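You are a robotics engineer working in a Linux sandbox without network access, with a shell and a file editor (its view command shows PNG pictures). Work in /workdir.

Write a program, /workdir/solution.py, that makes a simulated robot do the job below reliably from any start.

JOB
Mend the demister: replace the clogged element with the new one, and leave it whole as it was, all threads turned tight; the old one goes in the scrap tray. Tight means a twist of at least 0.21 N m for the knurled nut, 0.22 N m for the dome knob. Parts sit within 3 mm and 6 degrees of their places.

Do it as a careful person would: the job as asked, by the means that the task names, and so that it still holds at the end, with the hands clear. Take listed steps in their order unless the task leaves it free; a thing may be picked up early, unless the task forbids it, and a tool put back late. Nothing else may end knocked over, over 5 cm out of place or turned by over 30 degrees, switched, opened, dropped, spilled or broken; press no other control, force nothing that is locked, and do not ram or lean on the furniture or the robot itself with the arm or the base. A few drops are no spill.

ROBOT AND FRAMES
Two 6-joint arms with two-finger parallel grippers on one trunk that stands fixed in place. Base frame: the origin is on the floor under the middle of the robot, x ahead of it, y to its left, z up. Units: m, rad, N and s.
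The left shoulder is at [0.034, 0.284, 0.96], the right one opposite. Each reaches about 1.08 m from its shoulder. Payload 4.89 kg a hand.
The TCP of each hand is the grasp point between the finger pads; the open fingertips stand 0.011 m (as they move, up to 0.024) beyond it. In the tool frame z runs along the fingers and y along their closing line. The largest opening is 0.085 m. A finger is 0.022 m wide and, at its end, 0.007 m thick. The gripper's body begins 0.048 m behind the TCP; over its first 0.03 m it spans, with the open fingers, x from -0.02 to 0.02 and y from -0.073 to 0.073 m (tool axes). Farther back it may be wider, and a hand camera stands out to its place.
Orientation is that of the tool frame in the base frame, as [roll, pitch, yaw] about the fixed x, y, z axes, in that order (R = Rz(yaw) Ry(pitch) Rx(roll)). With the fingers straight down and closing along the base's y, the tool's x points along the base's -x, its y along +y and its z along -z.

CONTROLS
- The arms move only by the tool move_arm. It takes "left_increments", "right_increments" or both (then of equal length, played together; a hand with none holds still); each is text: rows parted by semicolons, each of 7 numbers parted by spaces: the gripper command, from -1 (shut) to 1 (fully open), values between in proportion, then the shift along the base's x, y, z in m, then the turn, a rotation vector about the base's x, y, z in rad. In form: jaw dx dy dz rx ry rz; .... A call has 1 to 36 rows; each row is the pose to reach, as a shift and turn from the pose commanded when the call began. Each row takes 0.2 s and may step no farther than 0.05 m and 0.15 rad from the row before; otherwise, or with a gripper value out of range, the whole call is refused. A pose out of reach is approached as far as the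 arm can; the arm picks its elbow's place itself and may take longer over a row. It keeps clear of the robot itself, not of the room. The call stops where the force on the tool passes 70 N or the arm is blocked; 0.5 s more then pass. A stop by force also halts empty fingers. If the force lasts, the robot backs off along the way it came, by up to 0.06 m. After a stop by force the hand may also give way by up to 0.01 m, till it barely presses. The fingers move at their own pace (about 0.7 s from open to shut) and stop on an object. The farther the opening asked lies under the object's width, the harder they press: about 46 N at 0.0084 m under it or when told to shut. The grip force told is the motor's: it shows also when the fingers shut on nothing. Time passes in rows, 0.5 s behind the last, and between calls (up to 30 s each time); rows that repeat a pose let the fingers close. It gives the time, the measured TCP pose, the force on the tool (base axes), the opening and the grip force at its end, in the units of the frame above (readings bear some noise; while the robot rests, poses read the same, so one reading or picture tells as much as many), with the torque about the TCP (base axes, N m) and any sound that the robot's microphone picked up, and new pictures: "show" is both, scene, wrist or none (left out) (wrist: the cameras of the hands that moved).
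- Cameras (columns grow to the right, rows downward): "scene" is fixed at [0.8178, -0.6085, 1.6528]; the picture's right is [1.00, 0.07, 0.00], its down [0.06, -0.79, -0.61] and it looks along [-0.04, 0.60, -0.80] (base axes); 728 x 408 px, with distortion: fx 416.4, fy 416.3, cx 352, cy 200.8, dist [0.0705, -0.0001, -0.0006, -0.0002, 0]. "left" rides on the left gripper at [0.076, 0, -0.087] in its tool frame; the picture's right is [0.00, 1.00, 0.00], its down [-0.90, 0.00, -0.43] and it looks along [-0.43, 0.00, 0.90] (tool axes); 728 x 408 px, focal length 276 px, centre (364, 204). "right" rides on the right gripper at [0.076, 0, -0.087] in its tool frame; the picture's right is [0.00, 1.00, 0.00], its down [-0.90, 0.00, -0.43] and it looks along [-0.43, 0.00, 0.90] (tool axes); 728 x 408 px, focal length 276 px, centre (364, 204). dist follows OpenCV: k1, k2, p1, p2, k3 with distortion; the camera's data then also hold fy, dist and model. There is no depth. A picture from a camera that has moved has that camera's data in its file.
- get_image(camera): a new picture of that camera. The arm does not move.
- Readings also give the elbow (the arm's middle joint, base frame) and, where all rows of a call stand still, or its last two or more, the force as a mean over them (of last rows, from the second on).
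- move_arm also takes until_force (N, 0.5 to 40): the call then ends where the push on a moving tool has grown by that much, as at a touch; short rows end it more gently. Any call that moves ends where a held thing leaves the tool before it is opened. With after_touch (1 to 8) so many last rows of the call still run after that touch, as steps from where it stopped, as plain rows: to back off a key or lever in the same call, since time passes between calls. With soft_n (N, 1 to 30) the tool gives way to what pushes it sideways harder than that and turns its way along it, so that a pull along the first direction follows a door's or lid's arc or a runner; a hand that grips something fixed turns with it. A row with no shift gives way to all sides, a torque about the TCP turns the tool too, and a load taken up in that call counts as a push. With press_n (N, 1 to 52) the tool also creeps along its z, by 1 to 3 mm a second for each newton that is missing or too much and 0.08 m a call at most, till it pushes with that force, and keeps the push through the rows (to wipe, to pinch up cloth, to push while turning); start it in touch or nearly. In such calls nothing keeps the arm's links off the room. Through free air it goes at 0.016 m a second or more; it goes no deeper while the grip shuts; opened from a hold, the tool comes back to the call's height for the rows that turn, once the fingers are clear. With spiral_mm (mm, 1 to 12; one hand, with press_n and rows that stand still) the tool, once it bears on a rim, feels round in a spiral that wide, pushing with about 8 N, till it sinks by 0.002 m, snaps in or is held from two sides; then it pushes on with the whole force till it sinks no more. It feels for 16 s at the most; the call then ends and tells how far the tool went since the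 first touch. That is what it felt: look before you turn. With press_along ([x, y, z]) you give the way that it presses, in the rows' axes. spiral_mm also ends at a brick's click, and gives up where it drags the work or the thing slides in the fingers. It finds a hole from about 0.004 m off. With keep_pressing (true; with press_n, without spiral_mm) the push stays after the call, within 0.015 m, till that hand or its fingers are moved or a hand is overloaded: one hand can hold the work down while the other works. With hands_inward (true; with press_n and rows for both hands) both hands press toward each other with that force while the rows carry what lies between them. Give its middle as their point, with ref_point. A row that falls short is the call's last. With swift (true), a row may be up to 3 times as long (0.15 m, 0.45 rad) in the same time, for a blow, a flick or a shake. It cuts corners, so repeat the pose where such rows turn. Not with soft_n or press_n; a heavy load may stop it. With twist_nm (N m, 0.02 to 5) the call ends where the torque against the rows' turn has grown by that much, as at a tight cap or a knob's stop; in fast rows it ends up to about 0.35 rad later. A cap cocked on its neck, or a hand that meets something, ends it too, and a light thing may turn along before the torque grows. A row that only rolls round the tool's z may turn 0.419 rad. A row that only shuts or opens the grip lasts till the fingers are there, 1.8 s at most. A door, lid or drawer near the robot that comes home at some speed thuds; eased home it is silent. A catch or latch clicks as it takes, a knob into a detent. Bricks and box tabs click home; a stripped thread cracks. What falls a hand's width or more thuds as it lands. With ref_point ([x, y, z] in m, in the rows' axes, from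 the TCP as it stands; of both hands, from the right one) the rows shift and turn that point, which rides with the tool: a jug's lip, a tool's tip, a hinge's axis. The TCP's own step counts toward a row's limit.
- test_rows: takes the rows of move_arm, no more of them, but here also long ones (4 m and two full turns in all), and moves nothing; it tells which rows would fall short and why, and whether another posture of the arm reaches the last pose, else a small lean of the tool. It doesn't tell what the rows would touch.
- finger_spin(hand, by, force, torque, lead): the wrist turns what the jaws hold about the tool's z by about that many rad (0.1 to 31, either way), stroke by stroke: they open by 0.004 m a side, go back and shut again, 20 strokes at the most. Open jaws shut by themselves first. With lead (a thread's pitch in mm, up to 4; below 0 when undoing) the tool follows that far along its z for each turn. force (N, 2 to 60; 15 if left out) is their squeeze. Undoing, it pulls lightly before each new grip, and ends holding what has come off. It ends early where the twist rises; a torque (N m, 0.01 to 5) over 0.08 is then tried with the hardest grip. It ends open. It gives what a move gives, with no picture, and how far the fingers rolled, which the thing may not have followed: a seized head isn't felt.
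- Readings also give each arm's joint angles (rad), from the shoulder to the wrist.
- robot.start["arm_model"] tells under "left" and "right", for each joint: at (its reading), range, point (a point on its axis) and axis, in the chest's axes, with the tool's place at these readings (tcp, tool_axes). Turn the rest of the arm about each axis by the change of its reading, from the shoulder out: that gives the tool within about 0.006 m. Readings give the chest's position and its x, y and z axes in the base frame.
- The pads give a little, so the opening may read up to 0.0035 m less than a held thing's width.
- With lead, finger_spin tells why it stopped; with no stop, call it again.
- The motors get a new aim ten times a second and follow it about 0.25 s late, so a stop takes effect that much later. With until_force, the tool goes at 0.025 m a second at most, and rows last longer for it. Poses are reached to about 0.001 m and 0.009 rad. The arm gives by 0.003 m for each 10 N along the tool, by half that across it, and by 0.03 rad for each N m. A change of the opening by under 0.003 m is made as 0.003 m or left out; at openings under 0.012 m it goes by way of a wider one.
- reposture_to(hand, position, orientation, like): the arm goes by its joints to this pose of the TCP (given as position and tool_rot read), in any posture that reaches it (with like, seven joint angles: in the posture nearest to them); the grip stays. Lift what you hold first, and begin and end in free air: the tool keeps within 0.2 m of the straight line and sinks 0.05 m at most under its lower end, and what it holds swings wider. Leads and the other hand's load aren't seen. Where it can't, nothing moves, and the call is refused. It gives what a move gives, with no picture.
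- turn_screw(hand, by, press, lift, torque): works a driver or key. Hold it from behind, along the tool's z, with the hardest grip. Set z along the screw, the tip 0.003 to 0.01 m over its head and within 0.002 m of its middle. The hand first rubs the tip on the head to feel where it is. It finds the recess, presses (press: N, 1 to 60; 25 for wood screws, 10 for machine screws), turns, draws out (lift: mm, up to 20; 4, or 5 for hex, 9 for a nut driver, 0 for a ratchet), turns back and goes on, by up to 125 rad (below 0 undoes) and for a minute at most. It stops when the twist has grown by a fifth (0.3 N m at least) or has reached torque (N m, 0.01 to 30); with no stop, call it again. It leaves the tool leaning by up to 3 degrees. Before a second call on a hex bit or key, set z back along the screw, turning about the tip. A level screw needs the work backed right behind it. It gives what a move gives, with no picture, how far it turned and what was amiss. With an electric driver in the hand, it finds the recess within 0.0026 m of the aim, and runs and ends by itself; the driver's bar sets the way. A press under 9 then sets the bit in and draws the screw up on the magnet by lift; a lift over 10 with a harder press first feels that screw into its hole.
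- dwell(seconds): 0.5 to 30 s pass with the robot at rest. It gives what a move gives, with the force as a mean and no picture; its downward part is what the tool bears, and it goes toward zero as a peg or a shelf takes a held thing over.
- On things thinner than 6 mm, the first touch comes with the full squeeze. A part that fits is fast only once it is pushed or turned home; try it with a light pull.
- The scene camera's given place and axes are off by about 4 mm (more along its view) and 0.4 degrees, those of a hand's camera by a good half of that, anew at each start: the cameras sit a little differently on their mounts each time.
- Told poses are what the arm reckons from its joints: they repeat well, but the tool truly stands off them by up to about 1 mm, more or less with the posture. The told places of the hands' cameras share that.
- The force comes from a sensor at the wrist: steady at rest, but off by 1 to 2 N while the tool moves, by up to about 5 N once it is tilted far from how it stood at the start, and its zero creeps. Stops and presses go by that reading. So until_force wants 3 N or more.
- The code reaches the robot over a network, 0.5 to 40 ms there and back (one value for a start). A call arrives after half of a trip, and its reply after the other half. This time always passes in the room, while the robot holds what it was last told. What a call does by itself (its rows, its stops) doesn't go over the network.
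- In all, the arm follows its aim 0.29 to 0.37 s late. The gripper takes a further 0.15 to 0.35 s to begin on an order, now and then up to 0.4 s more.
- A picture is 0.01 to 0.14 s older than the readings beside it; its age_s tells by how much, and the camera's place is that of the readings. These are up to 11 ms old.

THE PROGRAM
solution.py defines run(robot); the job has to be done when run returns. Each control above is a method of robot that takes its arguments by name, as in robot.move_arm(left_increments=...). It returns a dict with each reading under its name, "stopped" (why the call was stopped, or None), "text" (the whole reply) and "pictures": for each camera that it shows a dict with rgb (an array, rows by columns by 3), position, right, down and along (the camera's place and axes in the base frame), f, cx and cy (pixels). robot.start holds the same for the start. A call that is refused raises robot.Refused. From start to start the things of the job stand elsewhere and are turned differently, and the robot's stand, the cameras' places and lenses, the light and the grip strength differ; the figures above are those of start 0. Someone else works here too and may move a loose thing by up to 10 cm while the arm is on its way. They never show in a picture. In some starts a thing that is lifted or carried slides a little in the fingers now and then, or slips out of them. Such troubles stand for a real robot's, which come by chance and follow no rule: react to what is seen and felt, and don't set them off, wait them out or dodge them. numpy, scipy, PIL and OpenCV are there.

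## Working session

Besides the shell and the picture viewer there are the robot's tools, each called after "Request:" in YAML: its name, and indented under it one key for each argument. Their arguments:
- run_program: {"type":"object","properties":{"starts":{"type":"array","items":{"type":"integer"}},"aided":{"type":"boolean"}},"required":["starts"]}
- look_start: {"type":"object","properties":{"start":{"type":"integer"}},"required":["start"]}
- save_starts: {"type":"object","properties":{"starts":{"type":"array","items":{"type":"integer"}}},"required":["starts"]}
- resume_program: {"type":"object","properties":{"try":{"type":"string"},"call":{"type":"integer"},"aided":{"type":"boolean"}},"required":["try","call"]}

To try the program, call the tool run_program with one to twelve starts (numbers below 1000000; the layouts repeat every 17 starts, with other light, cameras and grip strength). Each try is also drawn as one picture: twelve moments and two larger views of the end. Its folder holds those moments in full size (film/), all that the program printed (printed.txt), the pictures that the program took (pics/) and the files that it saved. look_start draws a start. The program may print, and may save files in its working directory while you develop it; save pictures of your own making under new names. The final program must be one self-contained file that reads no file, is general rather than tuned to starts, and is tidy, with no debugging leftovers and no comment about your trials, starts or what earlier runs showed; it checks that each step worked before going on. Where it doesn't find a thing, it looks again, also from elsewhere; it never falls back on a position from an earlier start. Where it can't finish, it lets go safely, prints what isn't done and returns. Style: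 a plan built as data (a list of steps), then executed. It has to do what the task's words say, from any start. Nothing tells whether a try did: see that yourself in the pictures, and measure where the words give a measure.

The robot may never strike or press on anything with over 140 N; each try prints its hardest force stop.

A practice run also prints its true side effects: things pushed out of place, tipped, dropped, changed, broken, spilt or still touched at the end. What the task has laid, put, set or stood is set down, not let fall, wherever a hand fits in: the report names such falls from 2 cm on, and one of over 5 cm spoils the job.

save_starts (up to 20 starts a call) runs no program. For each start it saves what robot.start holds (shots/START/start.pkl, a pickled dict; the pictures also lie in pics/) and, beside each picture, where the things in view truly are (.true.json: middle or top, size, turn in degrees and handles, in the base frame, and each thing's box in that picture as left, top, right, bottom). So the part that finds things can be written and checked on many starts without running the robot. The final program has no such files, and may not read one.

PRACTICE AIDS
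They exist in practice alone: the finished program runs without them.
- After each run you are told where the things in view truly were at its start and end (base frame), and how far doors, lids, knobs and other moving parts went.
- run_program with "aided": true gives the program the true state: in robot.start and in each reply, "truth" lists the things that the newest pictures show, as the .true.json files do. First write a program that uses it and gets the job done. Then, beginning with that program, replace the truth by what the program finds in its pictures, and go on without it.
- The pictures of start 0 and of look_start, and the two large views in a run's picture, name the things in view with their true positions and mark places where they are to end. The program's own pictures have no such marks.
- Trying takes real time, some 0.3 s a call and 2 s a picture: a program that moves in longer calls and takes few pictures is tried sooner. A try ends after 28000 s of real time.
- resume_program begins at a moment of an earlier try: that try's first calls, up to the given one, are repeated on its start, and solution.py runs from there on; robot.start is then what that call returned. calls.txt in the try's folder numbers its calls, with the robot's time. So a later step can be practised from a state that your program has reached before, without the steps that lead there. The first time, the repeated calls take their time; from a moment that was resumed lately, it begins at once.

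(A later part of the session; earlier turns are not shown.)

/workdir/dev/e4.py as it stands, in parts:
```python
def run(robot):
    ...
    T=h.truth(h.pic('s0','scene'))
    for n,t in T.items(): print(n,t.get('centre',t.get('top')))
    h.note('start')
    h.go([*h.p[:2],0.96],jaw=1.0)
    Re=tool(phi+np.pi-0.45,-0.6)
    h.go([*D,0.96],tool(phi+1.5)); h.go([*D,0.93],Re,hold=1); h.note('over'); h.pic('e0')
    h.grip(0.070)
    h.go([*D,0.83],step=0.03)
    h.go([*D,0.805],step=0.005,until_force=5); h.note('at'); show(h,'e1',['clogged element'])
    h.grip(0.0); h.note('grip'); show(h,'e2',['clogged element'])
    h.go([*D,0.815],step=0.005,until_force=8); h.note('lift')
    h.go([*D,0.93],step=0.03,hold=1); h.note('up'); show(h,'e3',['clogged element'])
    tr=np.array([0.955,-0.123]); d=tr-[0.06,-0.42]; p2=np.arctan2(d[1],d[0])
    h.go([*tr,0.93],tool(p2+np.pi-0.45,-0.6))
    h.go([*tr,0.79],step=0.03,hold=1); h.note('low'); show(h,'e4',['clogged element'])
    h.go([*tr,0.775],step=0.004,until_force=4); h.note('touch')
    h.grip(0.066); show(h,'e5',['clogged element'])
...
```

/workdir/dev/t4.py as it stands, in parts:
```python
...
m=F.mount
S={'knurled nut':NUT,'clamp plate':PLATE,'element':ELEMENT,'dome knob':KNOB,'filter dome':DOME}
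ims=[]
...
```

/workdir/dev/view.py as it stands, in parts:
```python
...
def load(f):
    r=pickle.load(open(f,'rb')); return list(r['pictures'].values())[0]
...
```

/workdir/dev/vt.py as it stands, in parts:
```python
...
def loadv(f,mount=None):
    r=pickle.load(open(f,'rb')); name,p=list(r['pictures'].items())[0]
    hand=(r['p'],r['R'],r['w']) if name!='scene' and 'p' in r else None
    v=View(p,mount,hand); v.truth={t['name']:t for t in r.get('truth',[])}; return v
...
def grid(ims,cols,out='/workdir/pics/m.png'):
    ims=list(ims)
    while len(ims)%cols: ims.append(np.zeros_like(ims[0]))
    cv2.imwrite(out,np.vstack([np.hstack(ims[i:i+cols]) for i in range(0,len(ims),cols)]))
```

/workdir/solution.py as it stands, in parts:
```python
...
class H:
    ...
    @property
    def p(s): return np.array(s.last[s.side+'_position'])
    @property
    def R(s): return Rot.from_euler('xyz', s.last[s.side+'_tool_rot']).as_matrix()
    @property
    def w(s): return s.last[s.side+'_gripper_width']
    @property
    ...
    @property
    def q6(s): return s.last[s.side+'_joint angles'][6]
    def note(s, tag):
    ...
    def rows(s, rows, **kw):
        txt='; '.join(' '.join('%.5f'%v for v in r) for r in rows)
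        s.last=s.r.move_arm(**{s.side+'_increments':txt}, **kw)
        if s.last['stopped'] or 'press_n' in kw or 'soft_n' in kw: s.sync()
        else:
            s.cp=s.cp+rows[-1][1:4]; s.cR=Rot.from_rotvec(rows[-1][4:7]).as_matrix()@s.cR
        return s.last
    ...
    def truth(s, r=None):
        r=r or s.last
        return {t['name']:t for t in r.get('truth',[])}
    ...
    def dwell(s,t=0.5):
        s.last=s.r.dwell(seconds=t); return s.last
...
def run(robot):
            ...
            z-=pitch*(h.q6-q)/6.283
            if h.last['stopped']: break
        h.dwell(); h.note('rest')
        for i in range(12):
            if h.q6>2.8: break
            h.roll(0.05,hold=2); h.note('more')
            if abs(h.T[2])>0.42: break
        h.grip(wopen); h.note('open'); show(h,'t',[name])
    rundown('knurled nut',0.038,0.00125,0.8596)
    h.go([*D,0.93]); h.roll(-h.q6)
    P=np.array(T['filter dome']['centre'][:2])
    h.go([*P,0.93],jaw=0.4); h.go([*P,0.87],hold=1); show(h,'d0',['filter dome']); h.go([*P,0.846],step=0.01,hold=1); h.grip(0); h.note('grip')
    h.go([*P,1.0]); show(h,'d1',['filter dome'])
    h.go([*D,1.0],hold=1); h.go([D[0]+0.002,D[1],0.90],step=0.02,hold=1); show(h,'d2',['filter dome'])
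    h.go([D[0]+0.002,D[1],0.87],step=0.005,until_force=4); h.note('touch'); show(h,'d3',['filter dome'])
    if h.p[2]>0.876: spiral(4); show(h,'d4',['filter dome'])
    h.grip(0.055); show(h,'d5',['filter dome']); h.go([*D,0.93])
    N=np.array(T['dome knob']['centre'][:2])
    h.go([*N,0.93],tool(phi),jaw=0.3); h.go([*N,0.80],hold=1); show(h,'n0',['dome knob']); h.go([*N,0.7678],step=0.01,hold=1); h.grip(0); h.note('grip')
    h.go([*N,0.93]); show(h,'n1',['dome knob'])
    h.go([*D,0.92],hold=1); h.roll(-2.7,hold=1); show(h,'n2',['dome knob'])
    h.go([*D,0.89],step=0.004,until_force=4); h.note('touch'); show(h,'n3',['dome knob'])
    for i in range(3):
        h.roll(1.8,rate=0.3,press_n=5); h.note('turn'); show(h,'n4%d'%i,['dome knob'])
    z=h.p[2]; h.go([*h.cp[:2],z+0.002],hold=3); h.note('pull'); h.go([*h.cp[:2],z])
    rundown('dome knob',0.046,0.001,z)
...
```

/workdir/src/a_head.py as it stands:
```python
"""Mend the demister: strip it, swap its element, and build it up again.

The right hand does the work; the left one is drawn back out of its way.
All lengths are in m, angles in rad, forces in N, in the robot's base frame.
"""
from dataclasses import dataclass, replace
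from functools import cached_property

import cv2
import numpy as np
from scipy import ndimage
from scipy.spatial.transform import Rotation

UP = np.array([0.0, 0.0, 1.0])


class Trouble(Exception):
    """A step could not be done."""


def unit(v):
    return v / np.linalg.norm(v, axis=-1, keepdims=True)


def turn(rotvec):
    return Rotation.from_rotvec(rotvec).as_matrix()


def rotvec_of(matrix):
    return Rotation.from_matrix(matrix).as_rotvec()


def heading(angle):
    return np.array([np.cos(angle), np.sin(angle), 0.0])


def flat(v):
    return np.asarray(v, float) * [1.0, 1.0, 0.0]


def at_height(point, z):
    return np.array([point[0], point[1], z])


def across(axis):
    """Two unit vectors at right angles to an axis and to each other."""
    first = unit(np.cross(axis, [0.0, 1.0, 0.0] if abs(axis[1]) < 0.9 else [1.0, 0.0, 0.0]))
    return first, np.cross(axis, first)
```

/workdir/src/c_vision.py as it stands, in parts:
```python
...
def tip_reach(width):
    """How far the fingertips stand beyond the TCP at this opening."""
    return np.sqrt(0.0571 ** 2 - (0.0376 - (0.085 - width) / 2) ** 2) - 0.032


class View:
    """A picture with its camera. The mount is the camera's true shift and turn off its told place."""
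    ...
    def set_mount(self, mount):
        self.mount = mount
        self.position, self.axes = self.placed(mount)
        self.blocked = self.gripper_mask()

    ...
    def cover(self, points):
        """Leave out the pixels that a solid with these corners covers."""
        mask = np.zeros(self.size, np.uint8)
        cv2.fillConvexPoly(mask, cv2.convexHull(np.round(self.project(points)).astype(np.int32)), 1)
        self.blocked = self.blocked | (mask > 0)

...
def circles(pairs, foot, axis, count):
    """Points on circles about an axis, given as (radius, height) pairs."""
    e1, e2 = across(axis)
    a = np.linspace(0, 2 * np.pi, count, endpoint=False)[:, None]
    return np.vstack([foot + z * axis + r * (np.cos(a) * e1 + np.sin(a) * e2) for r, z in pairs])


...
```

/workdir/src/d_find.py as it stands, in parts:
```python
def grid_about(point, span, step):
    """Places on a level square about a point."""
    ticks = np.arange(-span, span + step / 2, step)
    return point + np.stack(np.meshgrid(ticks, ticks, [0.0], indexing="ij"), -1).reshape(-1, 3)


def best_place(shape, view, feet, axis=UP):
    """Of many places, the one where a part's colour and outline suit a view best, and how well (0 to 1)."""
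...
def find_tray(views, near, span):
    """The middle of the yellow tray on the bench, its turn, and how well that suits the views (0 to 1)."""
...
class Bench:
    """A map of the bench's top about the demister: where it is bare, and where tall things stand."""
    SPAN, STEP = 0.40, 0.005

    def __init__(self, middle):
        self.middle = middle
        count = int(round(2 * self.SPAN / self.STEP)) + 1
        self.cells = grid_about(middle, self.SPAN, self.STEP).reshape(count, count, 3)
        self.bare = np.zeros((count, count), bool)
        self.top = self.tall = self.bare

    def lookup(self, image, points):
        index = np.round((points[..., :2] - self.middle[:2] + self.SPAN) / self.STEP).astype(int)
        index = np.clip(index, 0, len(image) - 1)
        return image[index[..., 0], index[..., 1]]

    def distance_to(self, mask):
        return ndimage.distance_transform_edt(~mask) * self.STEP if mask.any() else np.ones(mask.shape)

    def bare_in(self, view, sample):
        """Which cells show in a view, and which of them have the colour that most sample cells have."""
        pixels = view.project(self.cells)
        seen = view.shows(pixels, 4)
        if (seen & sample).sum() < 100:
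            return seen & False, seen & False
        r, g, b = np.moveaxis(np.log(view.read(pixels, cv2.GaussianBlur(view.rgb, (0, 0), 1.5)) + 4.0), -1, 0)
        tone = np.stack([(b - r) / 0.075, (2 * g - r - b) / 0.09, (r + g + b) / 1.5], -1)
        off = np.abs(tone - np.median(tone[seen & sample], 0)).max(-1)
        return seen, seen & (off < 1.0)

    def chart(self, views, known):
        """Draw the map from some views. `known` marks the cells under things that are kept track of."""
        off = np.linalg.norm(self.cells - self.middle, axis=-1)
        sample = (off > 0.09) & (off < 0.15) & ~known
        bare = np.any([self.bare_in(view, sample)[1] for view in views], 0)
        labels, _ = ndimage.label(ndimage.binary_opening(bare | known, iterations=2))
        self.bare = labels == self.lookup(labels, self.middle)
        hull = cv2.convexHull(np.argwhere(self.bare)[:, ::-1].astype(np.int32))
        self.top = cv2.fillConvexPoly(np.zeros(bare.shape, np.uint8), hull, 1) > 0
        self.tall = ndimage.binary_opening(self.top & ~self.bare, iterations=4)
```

View /workdir/pics/m.png

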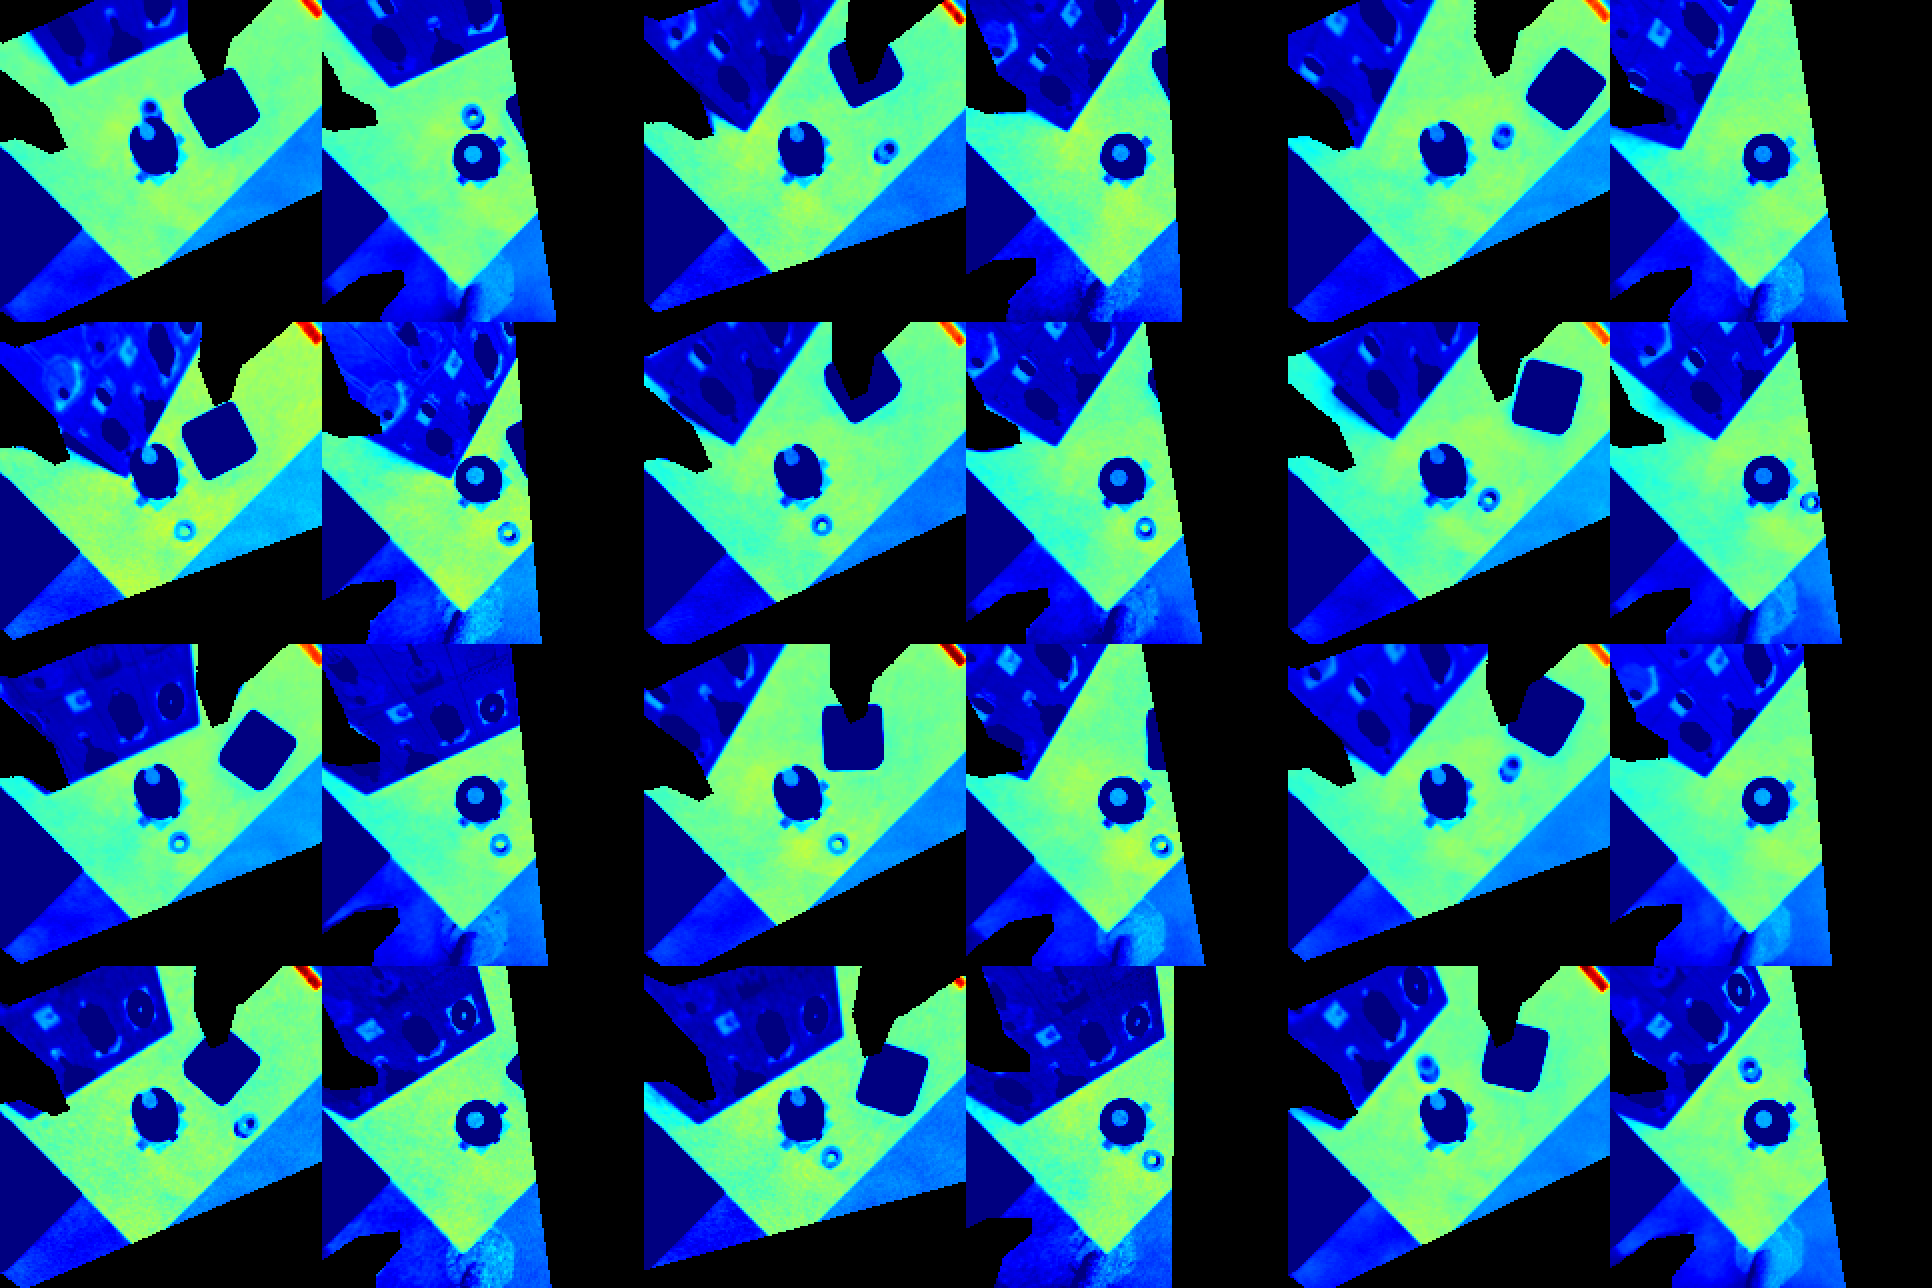

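```bash
cd /workdir; python - <<'E'
s=open('src/d_find.py').read()
s=s.replace('''        tone = np.stack([(b - r) / 0.075, (2 * g - r - b) / 0.09, (r + g + b) / 1.5], -1)
        off = np.abs(tone - np.median(tone[seen & sample], 0)).max(-1)
        return seen, seen & (off < 1.0)
''','''        tone = np.stack([(b - r) / 0.06, (2 * g - r - b) / 0.09, (r + g + b) / 1.5], -1)
        bare = seen & sample
        for _ in range(2):
            bare = seen & (np.abs(tone - np.median(tone[bare], 0)).max(-1) < 1.0) if bare.any() else bare
        return seen, bare
''')
open('src/d_find.py','w').write(s)
s=open('src/a_head.py').read()
s=s.replace('''def unit(v):''','''class Dropped(Trouble):
    """The part has left the fingers."""


def unit(v):''')
s=s.replace('''def flat(v):''','''def wrapped(angle):
    return (angle + np.pi) % (2 * np.pi) - np.pi


def flat(v):''')
s=s.replace('''def at_height(''','''def apart(a, b):
    """The level distance between points."""
    return np.linalg.norm(flat(a - b), axis=-1)


def at_height(''')
open('src/a_head.py','w').write(s)
E
cat > src/e_arm.py <<'E'


# ---------------------------------------------------------------- the arm

@dataclass(frozen=True)
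class Pose:
    """A hand's pose with the closing line level. It leans about that line: below 0, its camera goes up."""
    point: np.ndarray
    yaw: float
    lean: float = 0.0

    @property
    def axes(self):
        return turn(self.yaw * UP) @ turn([0.0, -self.lean, 0.0]) @ np.diag([-1.0, 1.0, -1.0])

    def raised(self, by):
        return replace(self, point=self.point + by * UP)

    def at_least(self, z):
        return self.raised(max(z - self.point[2], 0.0))

    def balls(self, width):
        """Middles and radii of balls that cover the hand at this opening."""
        half, tip = width / 2, tip_reach(width)
        finger = [(0, half + 0.003, tip - 0.01, 0.011), (0, half + 0.008, tip - 0.03, 0.015),
                  (0, half + 0.018, -0.04, 0.02), (0, 0.05, -0.065, 0.023)]
        body = [(0, 0, -0.078, 0.032), (0, 0, -0.11, 0.042), (0, 0, -0.15, 0.045), (0, 0, -0.19, 0.048),
                (0, 0, -0.24, 0.065), (0.076, 0, -0.1, 0.03)]
        balls = np.array(body + finger + [(x, -y, z, r) for x, y, z, r in finger])
        return self.point + balls[:, :3] @ self.axes.T, balls[:, 3]


class Arm:
    """One arm: its readings, its reach, and its moves. It keeps count of the pose last commanded."""
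    OPEN = 0.085
    ROLL_END = 2.9

    def __init__(self, robot, side):
        self.robot, self.side, self.reading = robot, side, robot.start
        self.opening, self.held_width = self.OPEN, None
        self.aim_point, self.aim_axes = self.point, self.axes
        model = robot.start["arm_model"][side]
        points, axes = np.array(model["point"]), np.array(model["axis"])
        self.shoulder = robot.start["chest position"] + points[0]
        self.length = np.linalg.norm(np.cross(np.diff(points[2:5], axis=0), axes[1]), axis=1).sum()
        self.offset = (points[5] - points[0]) @ axes[1]
        self.wrist = abs((points[6] - points[5]) @ axes[5])
        self.hand = (model["tcp"] - points[5]) @ axes[6]

    def read(self, name):
        return np.array(self.reading[f"{self.side}_{name}"], float)

    @property
    def point(self):
        return self.read("position")

    @property
    def axes(self):
        return Rotation.from_euler("xyz", self.read("tool_rot")).as_matrix()

    @property
    def width(self):
        return float(self.read("gripper_width"))

    @property
    def roll_angle(self):
        return self.read("joint angles")[6]

    @property
    def pose(self):
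        """The commanded pose."""
        _, y, z = self.aim_axes.T
        yaw = np.arctan2(-y[0], y[1])
        return Pose(self.aim_point, yaw, np.arctan2(z @ heading(yaw), -z[2]))

    def posture(self, pose):
        """For a pose: the bearing of the arm's plane, the reach to spare, and the last joint's angle."""
        x, _, z = pose.axes.T
        wrist = pose.point - self.hand * z - self.shoulder
        bearing = np.arctan2(wrist[1], wrist[0]) - np.arcsin(self.offset / np.hypot(wrist[0], wrist[1]))
        bend = unit(np.cross(z, heading(bearing + np.pi / 2)))
        forearm = wrist - self.wrist * bend
        spare = self.length - np.hypot(forearm @ heading(bearing), forearm[2])
        return bearing, spare, np.arctan2(np.cross(x, bend) @ z, -bend @ x)

    def upright(self, point, roll=0.0):
        """The pose with the fingers straight down and the last joint at this angle."""
        return Pose(point, self.posture(Pose(point, 0.0))[0] - roll)

    def reaches(self, *poses):
        return all(spare > 0.012 and abs(roll) < self.ROLL_END + 0.05 for _, spare, roll in map(self.posture, poses))

    def way(self, start, goal, step=0.04):
        """The poses of the rows from start to goal, turning the way that the last joint allows."""
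        bearings = [self.posture(pose)[0] for pose in (start, goal)]
        swing = wrapped(goal.yaw - bearings[1]) - wrapped(start.yaw - bearings[0]) + bearings[1] - bearings[0]
        shift, tip = goal.point - start.point, goal.lean - start.lean
        count = int(max(np.linalg.norm(shift) / step, np.hypot(swing, tip) / 0.125)) + 1
        return [Pose(start.point + s * shift, start.yaw + s * swing, start.lean + s * tip)
                for s in np.arange(1, count + 1) / count]

    def play(self, rows, **options):
        """Run rows of (shift, turn). Tells why they were stopped, if they were."""
        jaw = np.clip(2 * self.opening / self.OPEN - 1, -1, 1)
        text = "; ".join(" ".join(f"{v:.5f}" for v in (jaw, *shift, *spin)) for shift, spin in rows)
        self.reading = self.robot.move_arm(**{self.side + "_increments": text}, **options)
        stopped, short = self.reading["stopped"], "out of reach" in self.reading["text"]
        shift, spin = rows[-1]
        if stopped and "on the row's line" in self.reading["text"]:
            along = unit(shift)
            self.aim_point = self.aim_point + ((self.point - self.aim_point) @ along) * along
        elif stopped or short:
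            self.aim_point, self.aim_axes = self.point, self.axes
        else:
            self.aim_point, self.aim_axes = self.aim_point + shift, turn(spin) @ self.aim_axes
        if self.held_width and self.width < self.held_width - 0.008:
            self.held_width = None
            raise Dropped("it slipped out of the fingers")
        if short:
            raise Trouble("a pose was out of reach")
        return stopped

    def follow(self, poses, **options):
        for first in range(0, len(poses), 22):
            rows = [(pose.point - self.aim_point, rotvec_of(pose.axes @ self.aim_axes.T))
                    for pose in poses[first:first + 22]]
            if self.play(rows, **options):
                return True
        return False

    def move(self, *goals, step=0.04):
        """Go through free air by way of these poses."""
        poses = [self.pose]
        for goal in goals:
            poses += self.way(poses[-1], goal, step)
        if self.follow(poses[1:] + poses[-1:]):
            raise Trouble("the hand was stopped on its way")
        if np.linalg.norm(self.point - self.aim_point) > 0.0012:
            self.aim_point = self.point

    def feel(self, goal, force=4.0):
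        """Go slowly toward a pose, till a touch. Tells whether there was one."""
        return self.follow(self.way(self.pose, goal, 0.006), until_force=force)

    def spiral(self, width_mm):
        """Feel round for the hole under the held part, and push it down."""
        self.play([(np.zeros(3), np.zeros(3))] * 2, press_n=8, spiral_mm=width_mm, press_along=[0, 0, -1])

    def roll(self, to, pitch=0.0, rate=0.4, pull=0.0, **options):
        """Roll the tool till the last joint is at this angle, following a thread; then draw it back by `pull`."""
        angle, z = to - self.roll_angle, self.aim_axes[:, 2]
        count = int(abs(angle) / rate) + 1
        rows = [(z * pitch * a / (2 * np.pi), z * a) for a in angle * np.arange(1, count + 1) / count]
        last = rows[-1][0] - pull * z, rows[-1][1]
        return self.play(rows + [last] * (2 if pull else 0), **options)

    def open(self, width=OPEN):
        self.opening, self.held_width = width, None
        self.play([(np.zeros(3), np.zeros(3))])

    def shut(self, width):
        """Shut the fingers. Tells whether they hold something of this width."""
        self.open(0.0)
        self.held_width = width if abs(self.width - width + 0.001) < 0.004 else None
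        return self.held_width is not None

    def twist(self, count=1):
        """The torque against a roll forward: the last reading, or its mean with some more."""
        values = [self.read("torque") @ -self.axes[:, 2]]
        for _ in range(count - 1):
            self.reading = self.robot.dwell(seconds=0.5)
            values.append(self.read("torque") @ -self.axes[:, 2])
        return np.mean(values)
E
cat > src/f_job.py <<'E'


# ---------------------------------------------------------------- the job

@dataclass
class Part:
    """A loose part: how it is handled, and where it is."""
    name: str
    shape: Shape
    seat: float                 # its foot over the cup's floor, when in place
    grip: float                 # the TCP over its foot
    width: float                # what the fingers close on
    lean: float = 0.0
    pitch: float = 0.0
    place: str = "demister"     # or "bench", "tray", "hand", "lost"
    foot: np.ndarray = None
    axis: np.ndarray = None

    @property
    def opening(self):
        return self.width + 0.016


BENCH_GUESS = 0.74
THREAD_TURNS = 6.2
TIGHT = 0.34


class Job:
    def __init__(self, robot):
        self.robot = robot
        self.arm = Arm(robot, "right")
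        self.mount = np.zeros(6)
        self.parts = {part.name: part for part in (
            Part("dome knob", KNOB, 0.100, 0.0275, 0.036, pitch=0.001),
            Part("dome", DOME, 0.0, 0.106, 0.040),
            Part("knurled nut", NUT, 0.058, 0.0275, 0.029, pitch=0.00125),
            Part("clamp plate", PLATE, 0.044, 0.0295, 0.024),
            Part("clogged element", ELEMENT, 0.0, 0.037, 0.052, lean=-0.6),
            Part("new element", ELEMENT, 0.0, 0.037, 0.052, lean=-0.6, place="lost"))}
        self.cup = self.bench = self.tray = self.tray_yaw = None
        self.views = []
        self.hold = None            # the held part's foot and axis in the tool's frame

    # ------------------------------------------------------------ looking

    def look(self, camera="right"):
        picture = self.robot.get_image(camera=camera)["pictures"][camera]
        if camera == "scene":
            return View(picture)
        return View(picture, self.mount, (self.arm.point, self.arm.axes, self.arm.width))

    def clear_left_arm(self):
        left = Arm(self.robot, "left")
        home = left.shoulder + 0.37 * unit(flat(left.point - left.shoulder)) + 0.24 * UP
        left.move(replace(left.pose, point=home))

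    def vantage(self, point, roll=0.0):
        """A high pose from which the hand's camera overlooks a place."""
        outward = flat(point - self.arm.shoulder)
        distance = np.clip(np.linalg.norm(outward) - 0.08, 0.5, 0.78)
        return self.arm.upright(at_height(self.arm.shoulder + distance * unit(outward), BENCH_GUESS + 0.36), roll)

    def find_demister(self):
        """Spot the dome from afar, and make sure of it from above."""
        def views():
            yield self.look("scene")
            yield self.look()
            for bearing in (0.4, 0.0, 0.8, -0.4):
                self.arm.move(self.vantage(self.arm.shoulder + 0.7 * heading(bearing)))
                yield self.look()

        reach = grid_about(at_height(self.arm.shoulder + 0.65 * heading(0.4), BENCH_GUESS + CUP_FLOOR), 0.45, 0.004)
        for view in views():
            foot, merit = best_place(CLOSED, view, reach)
            if merit > 0.5:
                self.arm.move(self.vantage(foot))
                self.views = [self.look()]
                foot, merit = best_place(CLOSED, self.views[0], grid_about(foot, 0.08, 0.002))
                if merit > 0.6:
                    self.cup = fit(CLOSED, self.views, foot, shifts=np.diag([0.01, 0.01, 0.004])).foot
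                    return
        raise Trouble("the demister was not found")

    def measure_demister(self):
        """Look at the demister from all sides; that gives its axis and the camera's true mount."""
        for _ in range(2):
            over, views = self.cup + (CLOSED.height + 0.042) * UP, []
            back = over - 0.04 * unit(flat(over - self.arm.shoulder))
            for point, roll, lean in ((back, 0.0, 0.6), (over, 0.0, 0.0), (over, -2.1, 0.0), (over, 2.1, 0.0),
                                      (back, 2.6, -0.6)):
                self.arm.move(replace(self.arm.upright(point, roll), lean=lean))
                views.append(self.look())
            found = fit(CLOSED, views, self.cup, shifts=np.eye(3) * 0.01, mount_spread=[0.003] * 3 + [0.005] * 3,
                        reaches=(10, 8, 6, 4, 3, 2, 2, 1.5, 1.5))
            self.cup, self.mount = found.foot, found.mount
            if found.support > 0.65:
                break
        else:
            raise Trouble("the demister could not be measured")
        self.views[0].set_mount(self.mount)
        self.views += views
        self.bench = Bench(self.cup - CUP_FLOOR * UP)
        for part in self.parts.values():
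            part.foot, part.axis = self.cup + part.seat * UP, UP

    def survey_bench(self):
        """Find the new element and the tray, and chart the room about them."""
        element = self.parts["new element"]
        element.foot = self.bench.middle
        self.seek(element, 0.36, self.views)
        self.tray = self.bench.middle
        self.seek_tray(0.36, self.views[:1] + self.views[-1:])
        self.bench.chart(self.views, self.gap_to_things(self.bench.cells) < 0.012)

    def other_views(self, point):
        """Views of a place: from where the hand is, then from several poses above it."""
        yield self.look()
        for roll in (0.0, 1.4, -1.4, 2.6):
            self.travel(self.vantage(point, roll))
            yield self.look()

    def seek(self, part, span=0.16, views=()):
        """Search the bench about a part's last place."""
        part.place = "lost"
        near = at_height(part.foot, self.bench.middle[2])
        feet = grid_about(near, span, 0.002)
        feet = feet[self.gap_to_things(feet, tray=False) > part.shape.radius - 0.02]
        for view in chain(views, self.other_views(near)):
            foot, merit = best_place(part.shape, view, feet)
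            if merit > 0.62:
                part.foot, part.axis, part.place = foot, UP, "bench"
                return
        raise Trouble(f"the {part.name} was not found")

    def seek_tray(self, span, views):
        more = self.other_views(self.tray)
        while True:
            middle, yaw, merit = find_tray(views, self.tray, span)
            if merit > 0.7:
                self.tray, self.tray_yaw = middle, yaw
                return
            views = [*views[-1:], next(more, None)]
            if views[-1] is None:
                raise Trouble("the scrap tray was not found")

    def sight(self, part, view, span=0.012):
        """Measure a part that rests about where it is thought to. Tells whether it is there."""
        foot, merit = best_place(part.shape, view, grid_about(part.foot, span, 0.001), part.axis)
        if merit < 0.45:
            return False
        found = fit(part.shape, [view], foot, part.axis, shifts=np.eye(3)[:2] * 0.003)
        if found.support > 0.55:
            part.foot = found.foot
        return found.support > 0.55

    def check_hold(self, part):
        """Measure how the held part sits in the fingers."""
        view, tcp, axes = self.look(), self.arm.point, self.arm.axes
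        x, y, z = axes.T
        foot, axis = tcp + axes @ self.hold[0], axes @ self.hold[1]

        def refined(foot, axis):
            return fit(part.shape, [view], foot, axis, shifts=(0.003 * x, 0.0005 * y, 0.003 * z), turns=(0.05 * y,))

        found = refined(foot, axis)
        if found.support < 0.75:
            slides = np.array([a * x + b * z for a in np.arange(-0.012, 0.0121, 0.001)
                               for b in np.arange(-0.012, 0.0201, 0.002)])
            middle = foot + 0.8 * part.shape.height * axis
            for tipped in (turn(tilt * y) @ axis for tilt in np.arange(-0.6, 0.61, 0.15)):
                guess, merit = best_place(part.shape, view, middle - 0.8 * part.shape.height * tipped + slides, tipped)
                if merit > 0.3:
                    found = max(found, refined(guess, tipped), key=lambda f: f.support)
        if found.support > 0.45:
            self.hold = (found.foot - tcp) @ axes, found.axis @ axes
        view.cover(circles(part.shape.profile, found.foot, found.axis, 16))
        return view

    # ------------------------------------------------------------ room to work

    def posts(self, tray=True, but=None):
        """Upright cylinders (x, y, radius, top) that cover the known things."""
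        posts = [(*self.cup[:2], r, self.cup[2] + top) for r, top in ((0.075, -0.015), (0.05, 0.009), (0.004, STUD_TOP))]
        for part in self.parts.values():
            if part.place not in ("hand", "lost") and part is not but:
                posts += [(*(part.foot + z * part.axis)[:2], r, (part.foot + z * part.axis)[2])
                          for r, z in part.shape.profile]
        if tray and self.tray_yaw is not None:
            ticks = np.linspace(-1, 1, 11)
            rim = np.array([p for t in ticks for p in ((t, -1, 0), (t, 1, 0), (-1, t, 0), (1, t, 0))])
            rim = self.tray + (TRAY_HALF - 0.003) * rim @ turn(self.tray_yaw * UP).T
            posts += [(x, y, 0.005, z + TRAY_RIM) for x, y, z in rim]
        return np.array(posts)

    def gap_to_things(self, points, tray=True):
        """The level distance from points to the nearest known thing."""
        gap = np.min([np.hypot(points[..., 0] - x, points[..., 1] - y) - r for x, y, r, _ in self.posts(False)], 0)
        if tray and self.tray_yaw is not None:
            outside = np.abs(flat(points - self.tray) @ turn(self.tray_yaw * UP)) - TRAY_HALF
            gap = np.minimum(gap, np.linalg.norm(np.maximum(outside, 0.0), axis=-1))
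        return gap

    def crowding(self, pose, part):
        """How much the open hand at this pose comes nearer to other things than it should."""
        middles, radii = pose.balls(part.opening)
        posts = self.posts(but=part)
        beside = np.linalg.norm(middles[:, None, :2] - posts[:, :2], axis=-1) - posts[:, 2]
        above = middles[:, None, 2] - posts[:, 3]
        gap = np.hypot(np.maximum(beside, 0), np.maximum(above, 0)) + np.minimum(np.maximum(beside, above), 0)
        to_tall = self.bench.lookup(self.bench.tall_gap, middles) + 0.25 * (middles[:, 2] - self.bench.middle[2])
        return np.sum(np.maximum(0.03 + radii - np.minimum(gap.min(1), to_tall), 0.0) ** 2)

    def roomiest(self, poses, part):
        """Of poses that differ in yaw, the one with room for the hand and little turning."""
        poses = [pose for pose in poses if self.arm.reaches(pose, pose.at_least(self.transit(part)))]
        if not poses:
            raise Trouble(f"the {part.name} is out of reach")
        return min(poses, key=lambda pose: self.crowding(pose, part)
                   + 1e-5 * abs(self.arm.posture(pose)[2] - self.arm.roll_angle))

    def parking_spot(self, part):
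        """A bare spot near the demister, well inside the bench's edges and clear of everything."""
        cells = self.bench.cells
        room = np.minimum(self.bench.distance_to(~self.bench.bare) - 0.015, self.gap_to_things(cells))
        room = np.minimum(room - part.shape.radius, 0.045 + 0.2 * part.shape.height)
        stretch = apart(cells, self.arm.shoulder)
        merit = room - 0.05 * apart(cells, self.cup) - 0.3 * np.maximum(stretch - 0.76, 0.0)
        merit[(room < 0.012) | (stretch > 0.86)] = -np.inf
        if merit.max() == -np.inf:
            raise Trouble(f"there is no room for the {part.name}")
        return cells[np.unravel_index(merit.argmax(), merit.shape)]

    # ------------------------------------------------------------ moving

    def transit(self, part=None):
        """The TCP's height at which the hand, with a part in it, passes over the demister."""
        return self.cup[2] + max(CLOSED.height + 0.04, STUD_TOP + 0.02 + (part.grip if part else 0.0))

    def travel(self, goal, part=None):
        """Up, across and down to a pose. Where the turn is out of reach on the way, turn nearer the robot."""
        arm, height = self.arm, self.transit(part)
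        if apart(goal.point, arm.aim_point) < 0.012 and len(arm.way(arm.pose, goal, 1.0)) == 1:
            return arm.move(goal)
        start, over = arm.pose.at_least(height), goal.at_least(height)
        route = [start, over]
        if not arm.reaches(*arm.way(start, over)):
            near = at_height(self.vantage(self.cup).point, height + 0.03)
            route[1:1] = [arm.upright(near, np.clip(arm.posture(pose)[2], -2.7, 2.7)) for pose in route]
        arm.move(*route, goal)

    def holding(self, part, foot, yaw):
        """The pose that has the held part upright with its foot at this point."""
        offset, axis = self.hold
        lean = np.arctan2(-axis[0], -axis[2])
        pose = Pose(foot, yaw, part.lean if abs(lean - part.lean) < 0.025 else lean)
        middle = offset + 0.5 * part.shape.height * axis
        return replace(pose, point=foot + 0.5 * part.shape.height * UP - pose.axes @ middle)

    def foot_height(self):
        return (self.arm.point + self.arm.axes @ self.hold[0])[2]

    def grasp(self, part):
        """Shut the fingers on a part. Tells whether they have it."""
        if not self.arm.shut(part.width):
            self.arm.open(part.opening)
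            return False
        self.hold = (part.foot - self.arm.point) @ self.arm.axes * [1, 0, 1], part.axis @ self.arm.axes
        part.place = "hand"
        return True

    def release(self, part, place, foot):
        """Let go, draw the hand up, and see whether the part is where it was put."""
        self.arm.open(part.opening)
        part.place, part.foot, part.axis = place, foot, UP
        self.arm.move(self.arm.pose.raised(0.05))
        return self.sight(part, self.look())

    # ------------------------------------------------------------ taking

    def reach_for(self, part):
        """Bring the open fingers about a part, looking on the way. Tells whether they got there."""
        arm = self.arm
        if part.pitch and part.place == "demister":
            pose = arm.upright(part.foot, arm.ROLL_END)
        else:
            pose = self.roomiest([Pose(part.foot + part.grip * UP, yaw, part.lean) for yaw in YAWS], part)
        arm.opening = part.opening
        for height in (0.05, 0.0):
            pose = replace(pose, point=part.foot + (part.grip + height) * UP)
            if height:
                self.travel(pose)
            elif arm.feel(pose, 5.0):
                arm.move(arm.pose.raised(0.05))
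                return False
            if not self.sight(part, self.look()):
                arm.move(arm.pose.at_least(part.foot[2] + part.grip + 0.05))
                self.seek(part)
                return False
            if part.place == "demister":
                part.foot = at_height(self.cup, part.foot[2]) if part.pitch else part.foot
        if apart(part.foot, arm.point) > 0.0008:
            arm.move(replace(pose, point=part.foot + part.grip * UP))
        return True

    def take(self, part):
        """Pick a part up from where it is, and lift it to where it can be carried."""
        arm = self.arm
        if part.place == "lost":
            self.seek(part)
        on_stud = part.place == "demister"
        for _ in range(4):
            if self.reach_for(part) and self.grasp(part):
                break
        else:
            raise Trouble(f"the {part.name} could not be gripped")
        if on_stud and part.pitch:
            self.unscrew(part)
        top = arm.pose.at_least(self.transit(part))
        if not on_stud:
            arm.move(top, step=0.025)
        elif arm.feel(top, 15.0):
            raise Trouble(f"the {part.name} is stuck on the stud")
        self.check_hold(part)
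        lack = self.cup[2] + STUD_TOP + 0.012 - self.foot_height()
        if lack > 0:
            arm.move(arm.pose.raised(lack))

    def regrip(self, part, roll):
        """Take a new grip on a part that is on its thread, with the last joint at this angle."""
        arm = self.arm
        part.place, part.foot = "demister", at_height(self.cup, self.foot_height())
        arm.open(part.width + 0.010)
        arm.move(arm.upright(part.foot + part.grip * UP, arm.roll_angle))
        arm.roll(roll)
        if not self.grasp(part):
            raise Trouble(f"the grip on the {part.name} was lost")

    def unscrew(self, part):
        """Undo a part stroke by stroke, till it follows a light pull."""
        arm = self.arm
        for stroke in range(12):
            before, angle = arm.point[2], arm.roll_angle
            if stroke == 0:
                arm.roll(angle - 1.0, part.pitch, rate=0.1)
            arm.roll(-arm.ROLL_END, part.pitch, pull=0.0025)
            if arm.point[2] - before - part.pitch * (angle - arm.roll_angle) / (2 * np.pi) > 0.0015:
                return
            self.regrip(part, arm.ROLL_END)
        raise Trouble(f"the {part.name} does not come off")

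    # ------------------------------------------------------------ putting

    def carry(self, part, foot):
        """Bring the held part over a place. Gives the yaw to lower it with, and a view from there."""
        pose = self.roomiest([self.holding(part, foot, yaw) for yaw in YAWS], part)
        self.travel(pose.at_least(self.arm.aim_point[2]), part)
        return pose.yaw, self.check_hold(part)

    def set_down(self, part, place, foot, yaw):
        arm = self.arm
        arm.move(self.holding(part, foot + 0.025 * UP, yaw), step=0.025)
        self.check_hold(part)
        if not arm.feel(self.holding(part, foot - 0.012 * UP, yaw)) or self.foot_height() > foot[2] + 0.006:
            arm.move(arm.pose.at_least(self.transit(part)))
            return False
        if not self.release(part, place, foot):
            raise Dropped("it does not stand where it was put")
        return True

    def park(self, part):
        for _ in range(4):
            spot = self.parking_spot(part)
            if self.set_down(part, "bench", spot, self.carry(part, spot)[0]):
                return
            self.bench.bare &= apart(self.bench.cells, spot) > part.shape.radius
        raise Trouble(f"the {part.name} could not be set down")

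    def scrap(self, part):
        for _ in range(4):
            spot = self.tray
            yaw, view = self.carry(part, spot + TRAY_FLOOR * UP)
            self.seek_tray(0.14, [self.look("scene"), view])
            if apart(spot, self.tray) < 0.012 and self.set_down(part, "tray", self.tray + TRAY_FLOOR * UP, yaw):
                return
        raise Trouble(f"the {part.name} could not be set in the tray")

    def lower_on_stud(self, part):
        """Slip the held part over the stud, down to its seat or to the start of its thread."""
        arm = self.arm
        rest = self.cup + (part.seat + THREAD_TURNS * part.pitch) * UP
        over = self.cup + (STUD_TOP + 0.01) * UP
        if part.pitch:
            yaw = arm.upright(over, -arm.ROLL_END).yaw
            self.travel(self.holding(part, over + 0.01 * UP, yaw), part)
        else:
            yaw = self.carry(part, rest)[0]
        for width_mm in (4, 6, 8):
            arm.move(self.holding(part, over, yaw))
            self.check_hold(part)
            arm.move(self.holding(part, over, yaw))
            for _ in range(2):
                arm.feel(replace(arm.pose, point=arm.aim_point - (self.foot_height() - rest[2] + 0.008) * UP))
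                if self.foot_height() > rest[2] + 0.003:
                    arm.spiral(width_mm)
                if self.foot_height() < rest[2] + 0.003:
                    return
            arm.feel(arm.pose.raised(over[2] - self.foot_height()), 15.0)
        raise Trouble(f"the {part.name} does not go down the stud")

    def start_thread(self, part):
        """Turn the part under a light push till it resists a light pull."""
        arm = self.arm
        for _ in range(3):
            arm.roll(arm.ROLL_END, rate=0.3, press_n=5, twist_nm=0.15)
            before = arm.point[2]
            arm.play([(0.004 * UP, np.zeros(3))] * 3)
            if arm.point[2] - before < 0.0012:
                return
            arm.roll(-arm.ROLL_END)
            arm.feel(arm.pose.raised(-0.008))
        raise Trouble(f"the thread of the {part.name} does not catch")

    def run_down(self, part):
        """Screw a started part down, slowly near its seat, and tighten it in small steps."""
        arm, turned = self.arm, 2 * self.arm.ROLL_END
        while turned < 2 * np.pi * (THREAD_TURNS + 2):
            self.regrip(part, -arm.ROLL_END)
            near = turned + 2 * arm.ROLL_END > 2 * np.pi * (THREAD_TURNS - 0.6)
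            seated = arm.roll(arm.ROLL_END, part.pitch, rate=0.17 if near else 0.4, twist_nm=0.1)
            turned += arm.roll_angle + arm.ROLL_END
            if seated and self.tighten(part):
                return
        raise Trouble(f"the {part.name} does not tighten")

    def tighten(self, part):
        arm = self.arm
        if arm.roll_angle > arm.ROLL_END - 1.4:
            self.regrip(part, 0.0)
        for _ in range(18):
            arm.roll(arm.roll_angle + 0.07, pull=1e-6)
            if arm.twist() > TIGHT - 0.06 and arm.twist(4) > TIGHT:
                return True
        return False

    def mount_part(self, part):
        self.lower_on_stud(part)
        if part.pitch:
            self.start_thread(part)
            self.run_down(part)
        if not self.release(part, "demister", self.cup + part.seat * UP) or apart(part.foot, self.cup) > 0.003:
            raise Dropped("it does not sit in its place")

    # ------------------------------------------------------------ the steps

    def transfer(self, name, put):
        """Take a part and put it somewhere; fetch it again if it gets away."""
        part = self.parts[name]
        for _ in range(5):
            try:
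                self.take(part)
                return put(self, part)
            except Dropped as trouble:
                print(f"The {name}: {trouble}; looking for it.")
                part.place, part.foot = "lost", self.arm.point
                self.arm.open(part.opening)
        raise Trouble(f"the {name} keeps getting away")

    def stand_clear(self):
        self.travel(self.vantage(self.cup))

    def give_up(self):
        self.arm.open()


YAWS = np.linspace(-np.pi, np.pi, 48, endpoint=False)

PLAN = [
    ("draw the left arm back", Job.clear_left_arm),
    ("find the demister", Job.find_demister),
    ("measure the demister", Job.measure_demister),
    ("find the new element and the tray", Job.survey_bench),
    ("unscrew the dome knob", Job.transfer, "dome knob", Job.park),
    ("lift the dome off", Job.transfer, "dome", Job.park),
    ("unscrew the knurled nut", Job.transfer, "knurled nut", Job.park),
    ("lift the clamp plate off", Job.transfer, "clamp plate", Job.park),
    ("put the clogged element in the scrap tray", Job.transfer, "clogged element", Job.scrap),
    ("fit the new element", Job.transfer, "new element", Job.mount_part),
    ("fit the clamp plate", Job.transfer, "clamp plate", Job.mount_part),
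    ("screw the knurled nut tight", Job.transfer, "knurled nut", Job.mount_part),
    ("fit the dome", Job.transfer, "dome", Job.mount_part),
    ("screw the dome knob tight", Job.transfer, "dome knob", Job.mount_part),
    ("stand clear", Job.stand_clear),
]


def run(robot):
    job = Job(robot)
    for number, (title, action, *arguments) in enumerate(PLAN):
        try:
            action(job, *arguments)
        except (Trouble, robot.Refused) as trouble:
            job.give_up()
            print(f"Stopped: {trouble}. Not done: " + "; ".join(step[0] for step in PLAN[number:]) + ".")
            return
        print(f"Done: {title}.")
E
sed -i 's/^from functools import cached_property$/from functools import cached_property\nfrom itertools import chain/' src/a_head.py
python - <<'E'
s=open('/workdir/src/d_find.py').read()
s=s.replace("        self.top = self.tall = self.bare\n","        self.tall_gap = np.ones((count, count))\n")
s=s.replace("        self.top = cv2.fillConvexPoly","        top = cv2.fillConvexPoly").replace("        self.tall = ndimage.binary_opening(self.top & ~self.bare, iterations=4)","        self.tall_gap = self.distance_to(ndimage.binary_opening(top & ~self.bare, iterations=4))")
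open('/workdir/src/d_find.py','w').write(s)
E
cat > dev/hook.py <<'E'


# ======================= development hook (not part of the program)
import pickle as _pk, time as _tm, traceback as _tb, sys as _sys
np.set_printoptions(precision=4, suppress=True, linewidth=250)
_log = None
def _say(*a):
    global _log
    if _log is None: _log = open('log.txt', 'w')
    print(*a, file=_log, flush=True)
def _where():
    f = _sys._getframe(2); names = []
    while f:
        if f.f_code.co_name not in ('run', '_run', 'play', 'follow', 'call', '<module>', '_run_code', '_run_module_as_main', 'w', 'run_path', '_run_module_code'): names.append(f.f_code.co_name)
        f = f.f_back
    return '<'.join(names[:4])
class _Spy:
    def __init__(s, r): s.r = r; s.start = r.start; s.Refused = r.Refused; s.last = r.start; s.n = 0; s.t0 = _tm.time(); s.seen = {}
    def __getattr__(s, name):
        def call(**kw):
            s.n += 1
            out = getattr(s.r, name)(**kw)
            if name == 'get_image':
                l = s.last
                d = dict(out, p=np.array(l['right_position']), R=Rotation.from_euler('xyz', l['right_tool_rot']).as_matrix(), w=l['right_gripper_width'], where=_where(), mount=getattr(_JOB[0], 'mount', None) if _JOB else None)
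                _pk.dump(d, open('v%03d.pkl' % s.n, 'wb'))
                news = []
                for t in out.get('truth', []):
                    if 'centre' in t and 'foot_top_z' in t or t['name'] == 'scrap tray' and 'top' in t:
                        key = (t.get('centre', t.get('top')), t.get('tilt'), t.get('yaw'))
                        if s.seen.get((t['name'], 'top' in t)) != key: news.append('%s %s tilt %s yaw %s' % (t['name'], *key))
                        s.seen[t['name'], 'top' in t] = key
                _say('#%d PIC %s %s | %s' % (s.n, kw['camera'], _where(), '; '.join(news)))
            else:
                s.last = out
                opts = {k: v for k, v in kw.items() if 'increments' not in k}
                extra = [x for x in out['text'].split('\n') if x and not x.startswith(('left_', 'right_', 'time_s', 'chest', 'right joints'))]
                _say('#%d t%.0f rt%.0f %s %s p%s q6 %.2f F%s Tz %.2f w %.4f %s' % (s.n, out['time_s'], _tm.time() - s.t0, _where(), opts or '', out['right_position'], out['right_joint angles'][6], out['right_wrist_force'], out['right_torque'][2], out['right_gripper_width'], ' / '.join(e[:150] for e in extra)))
            return out
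        return call
_JOB = []
def _wrap(name, fmt):
    f = globals()[name]
    def w(*a, **k):
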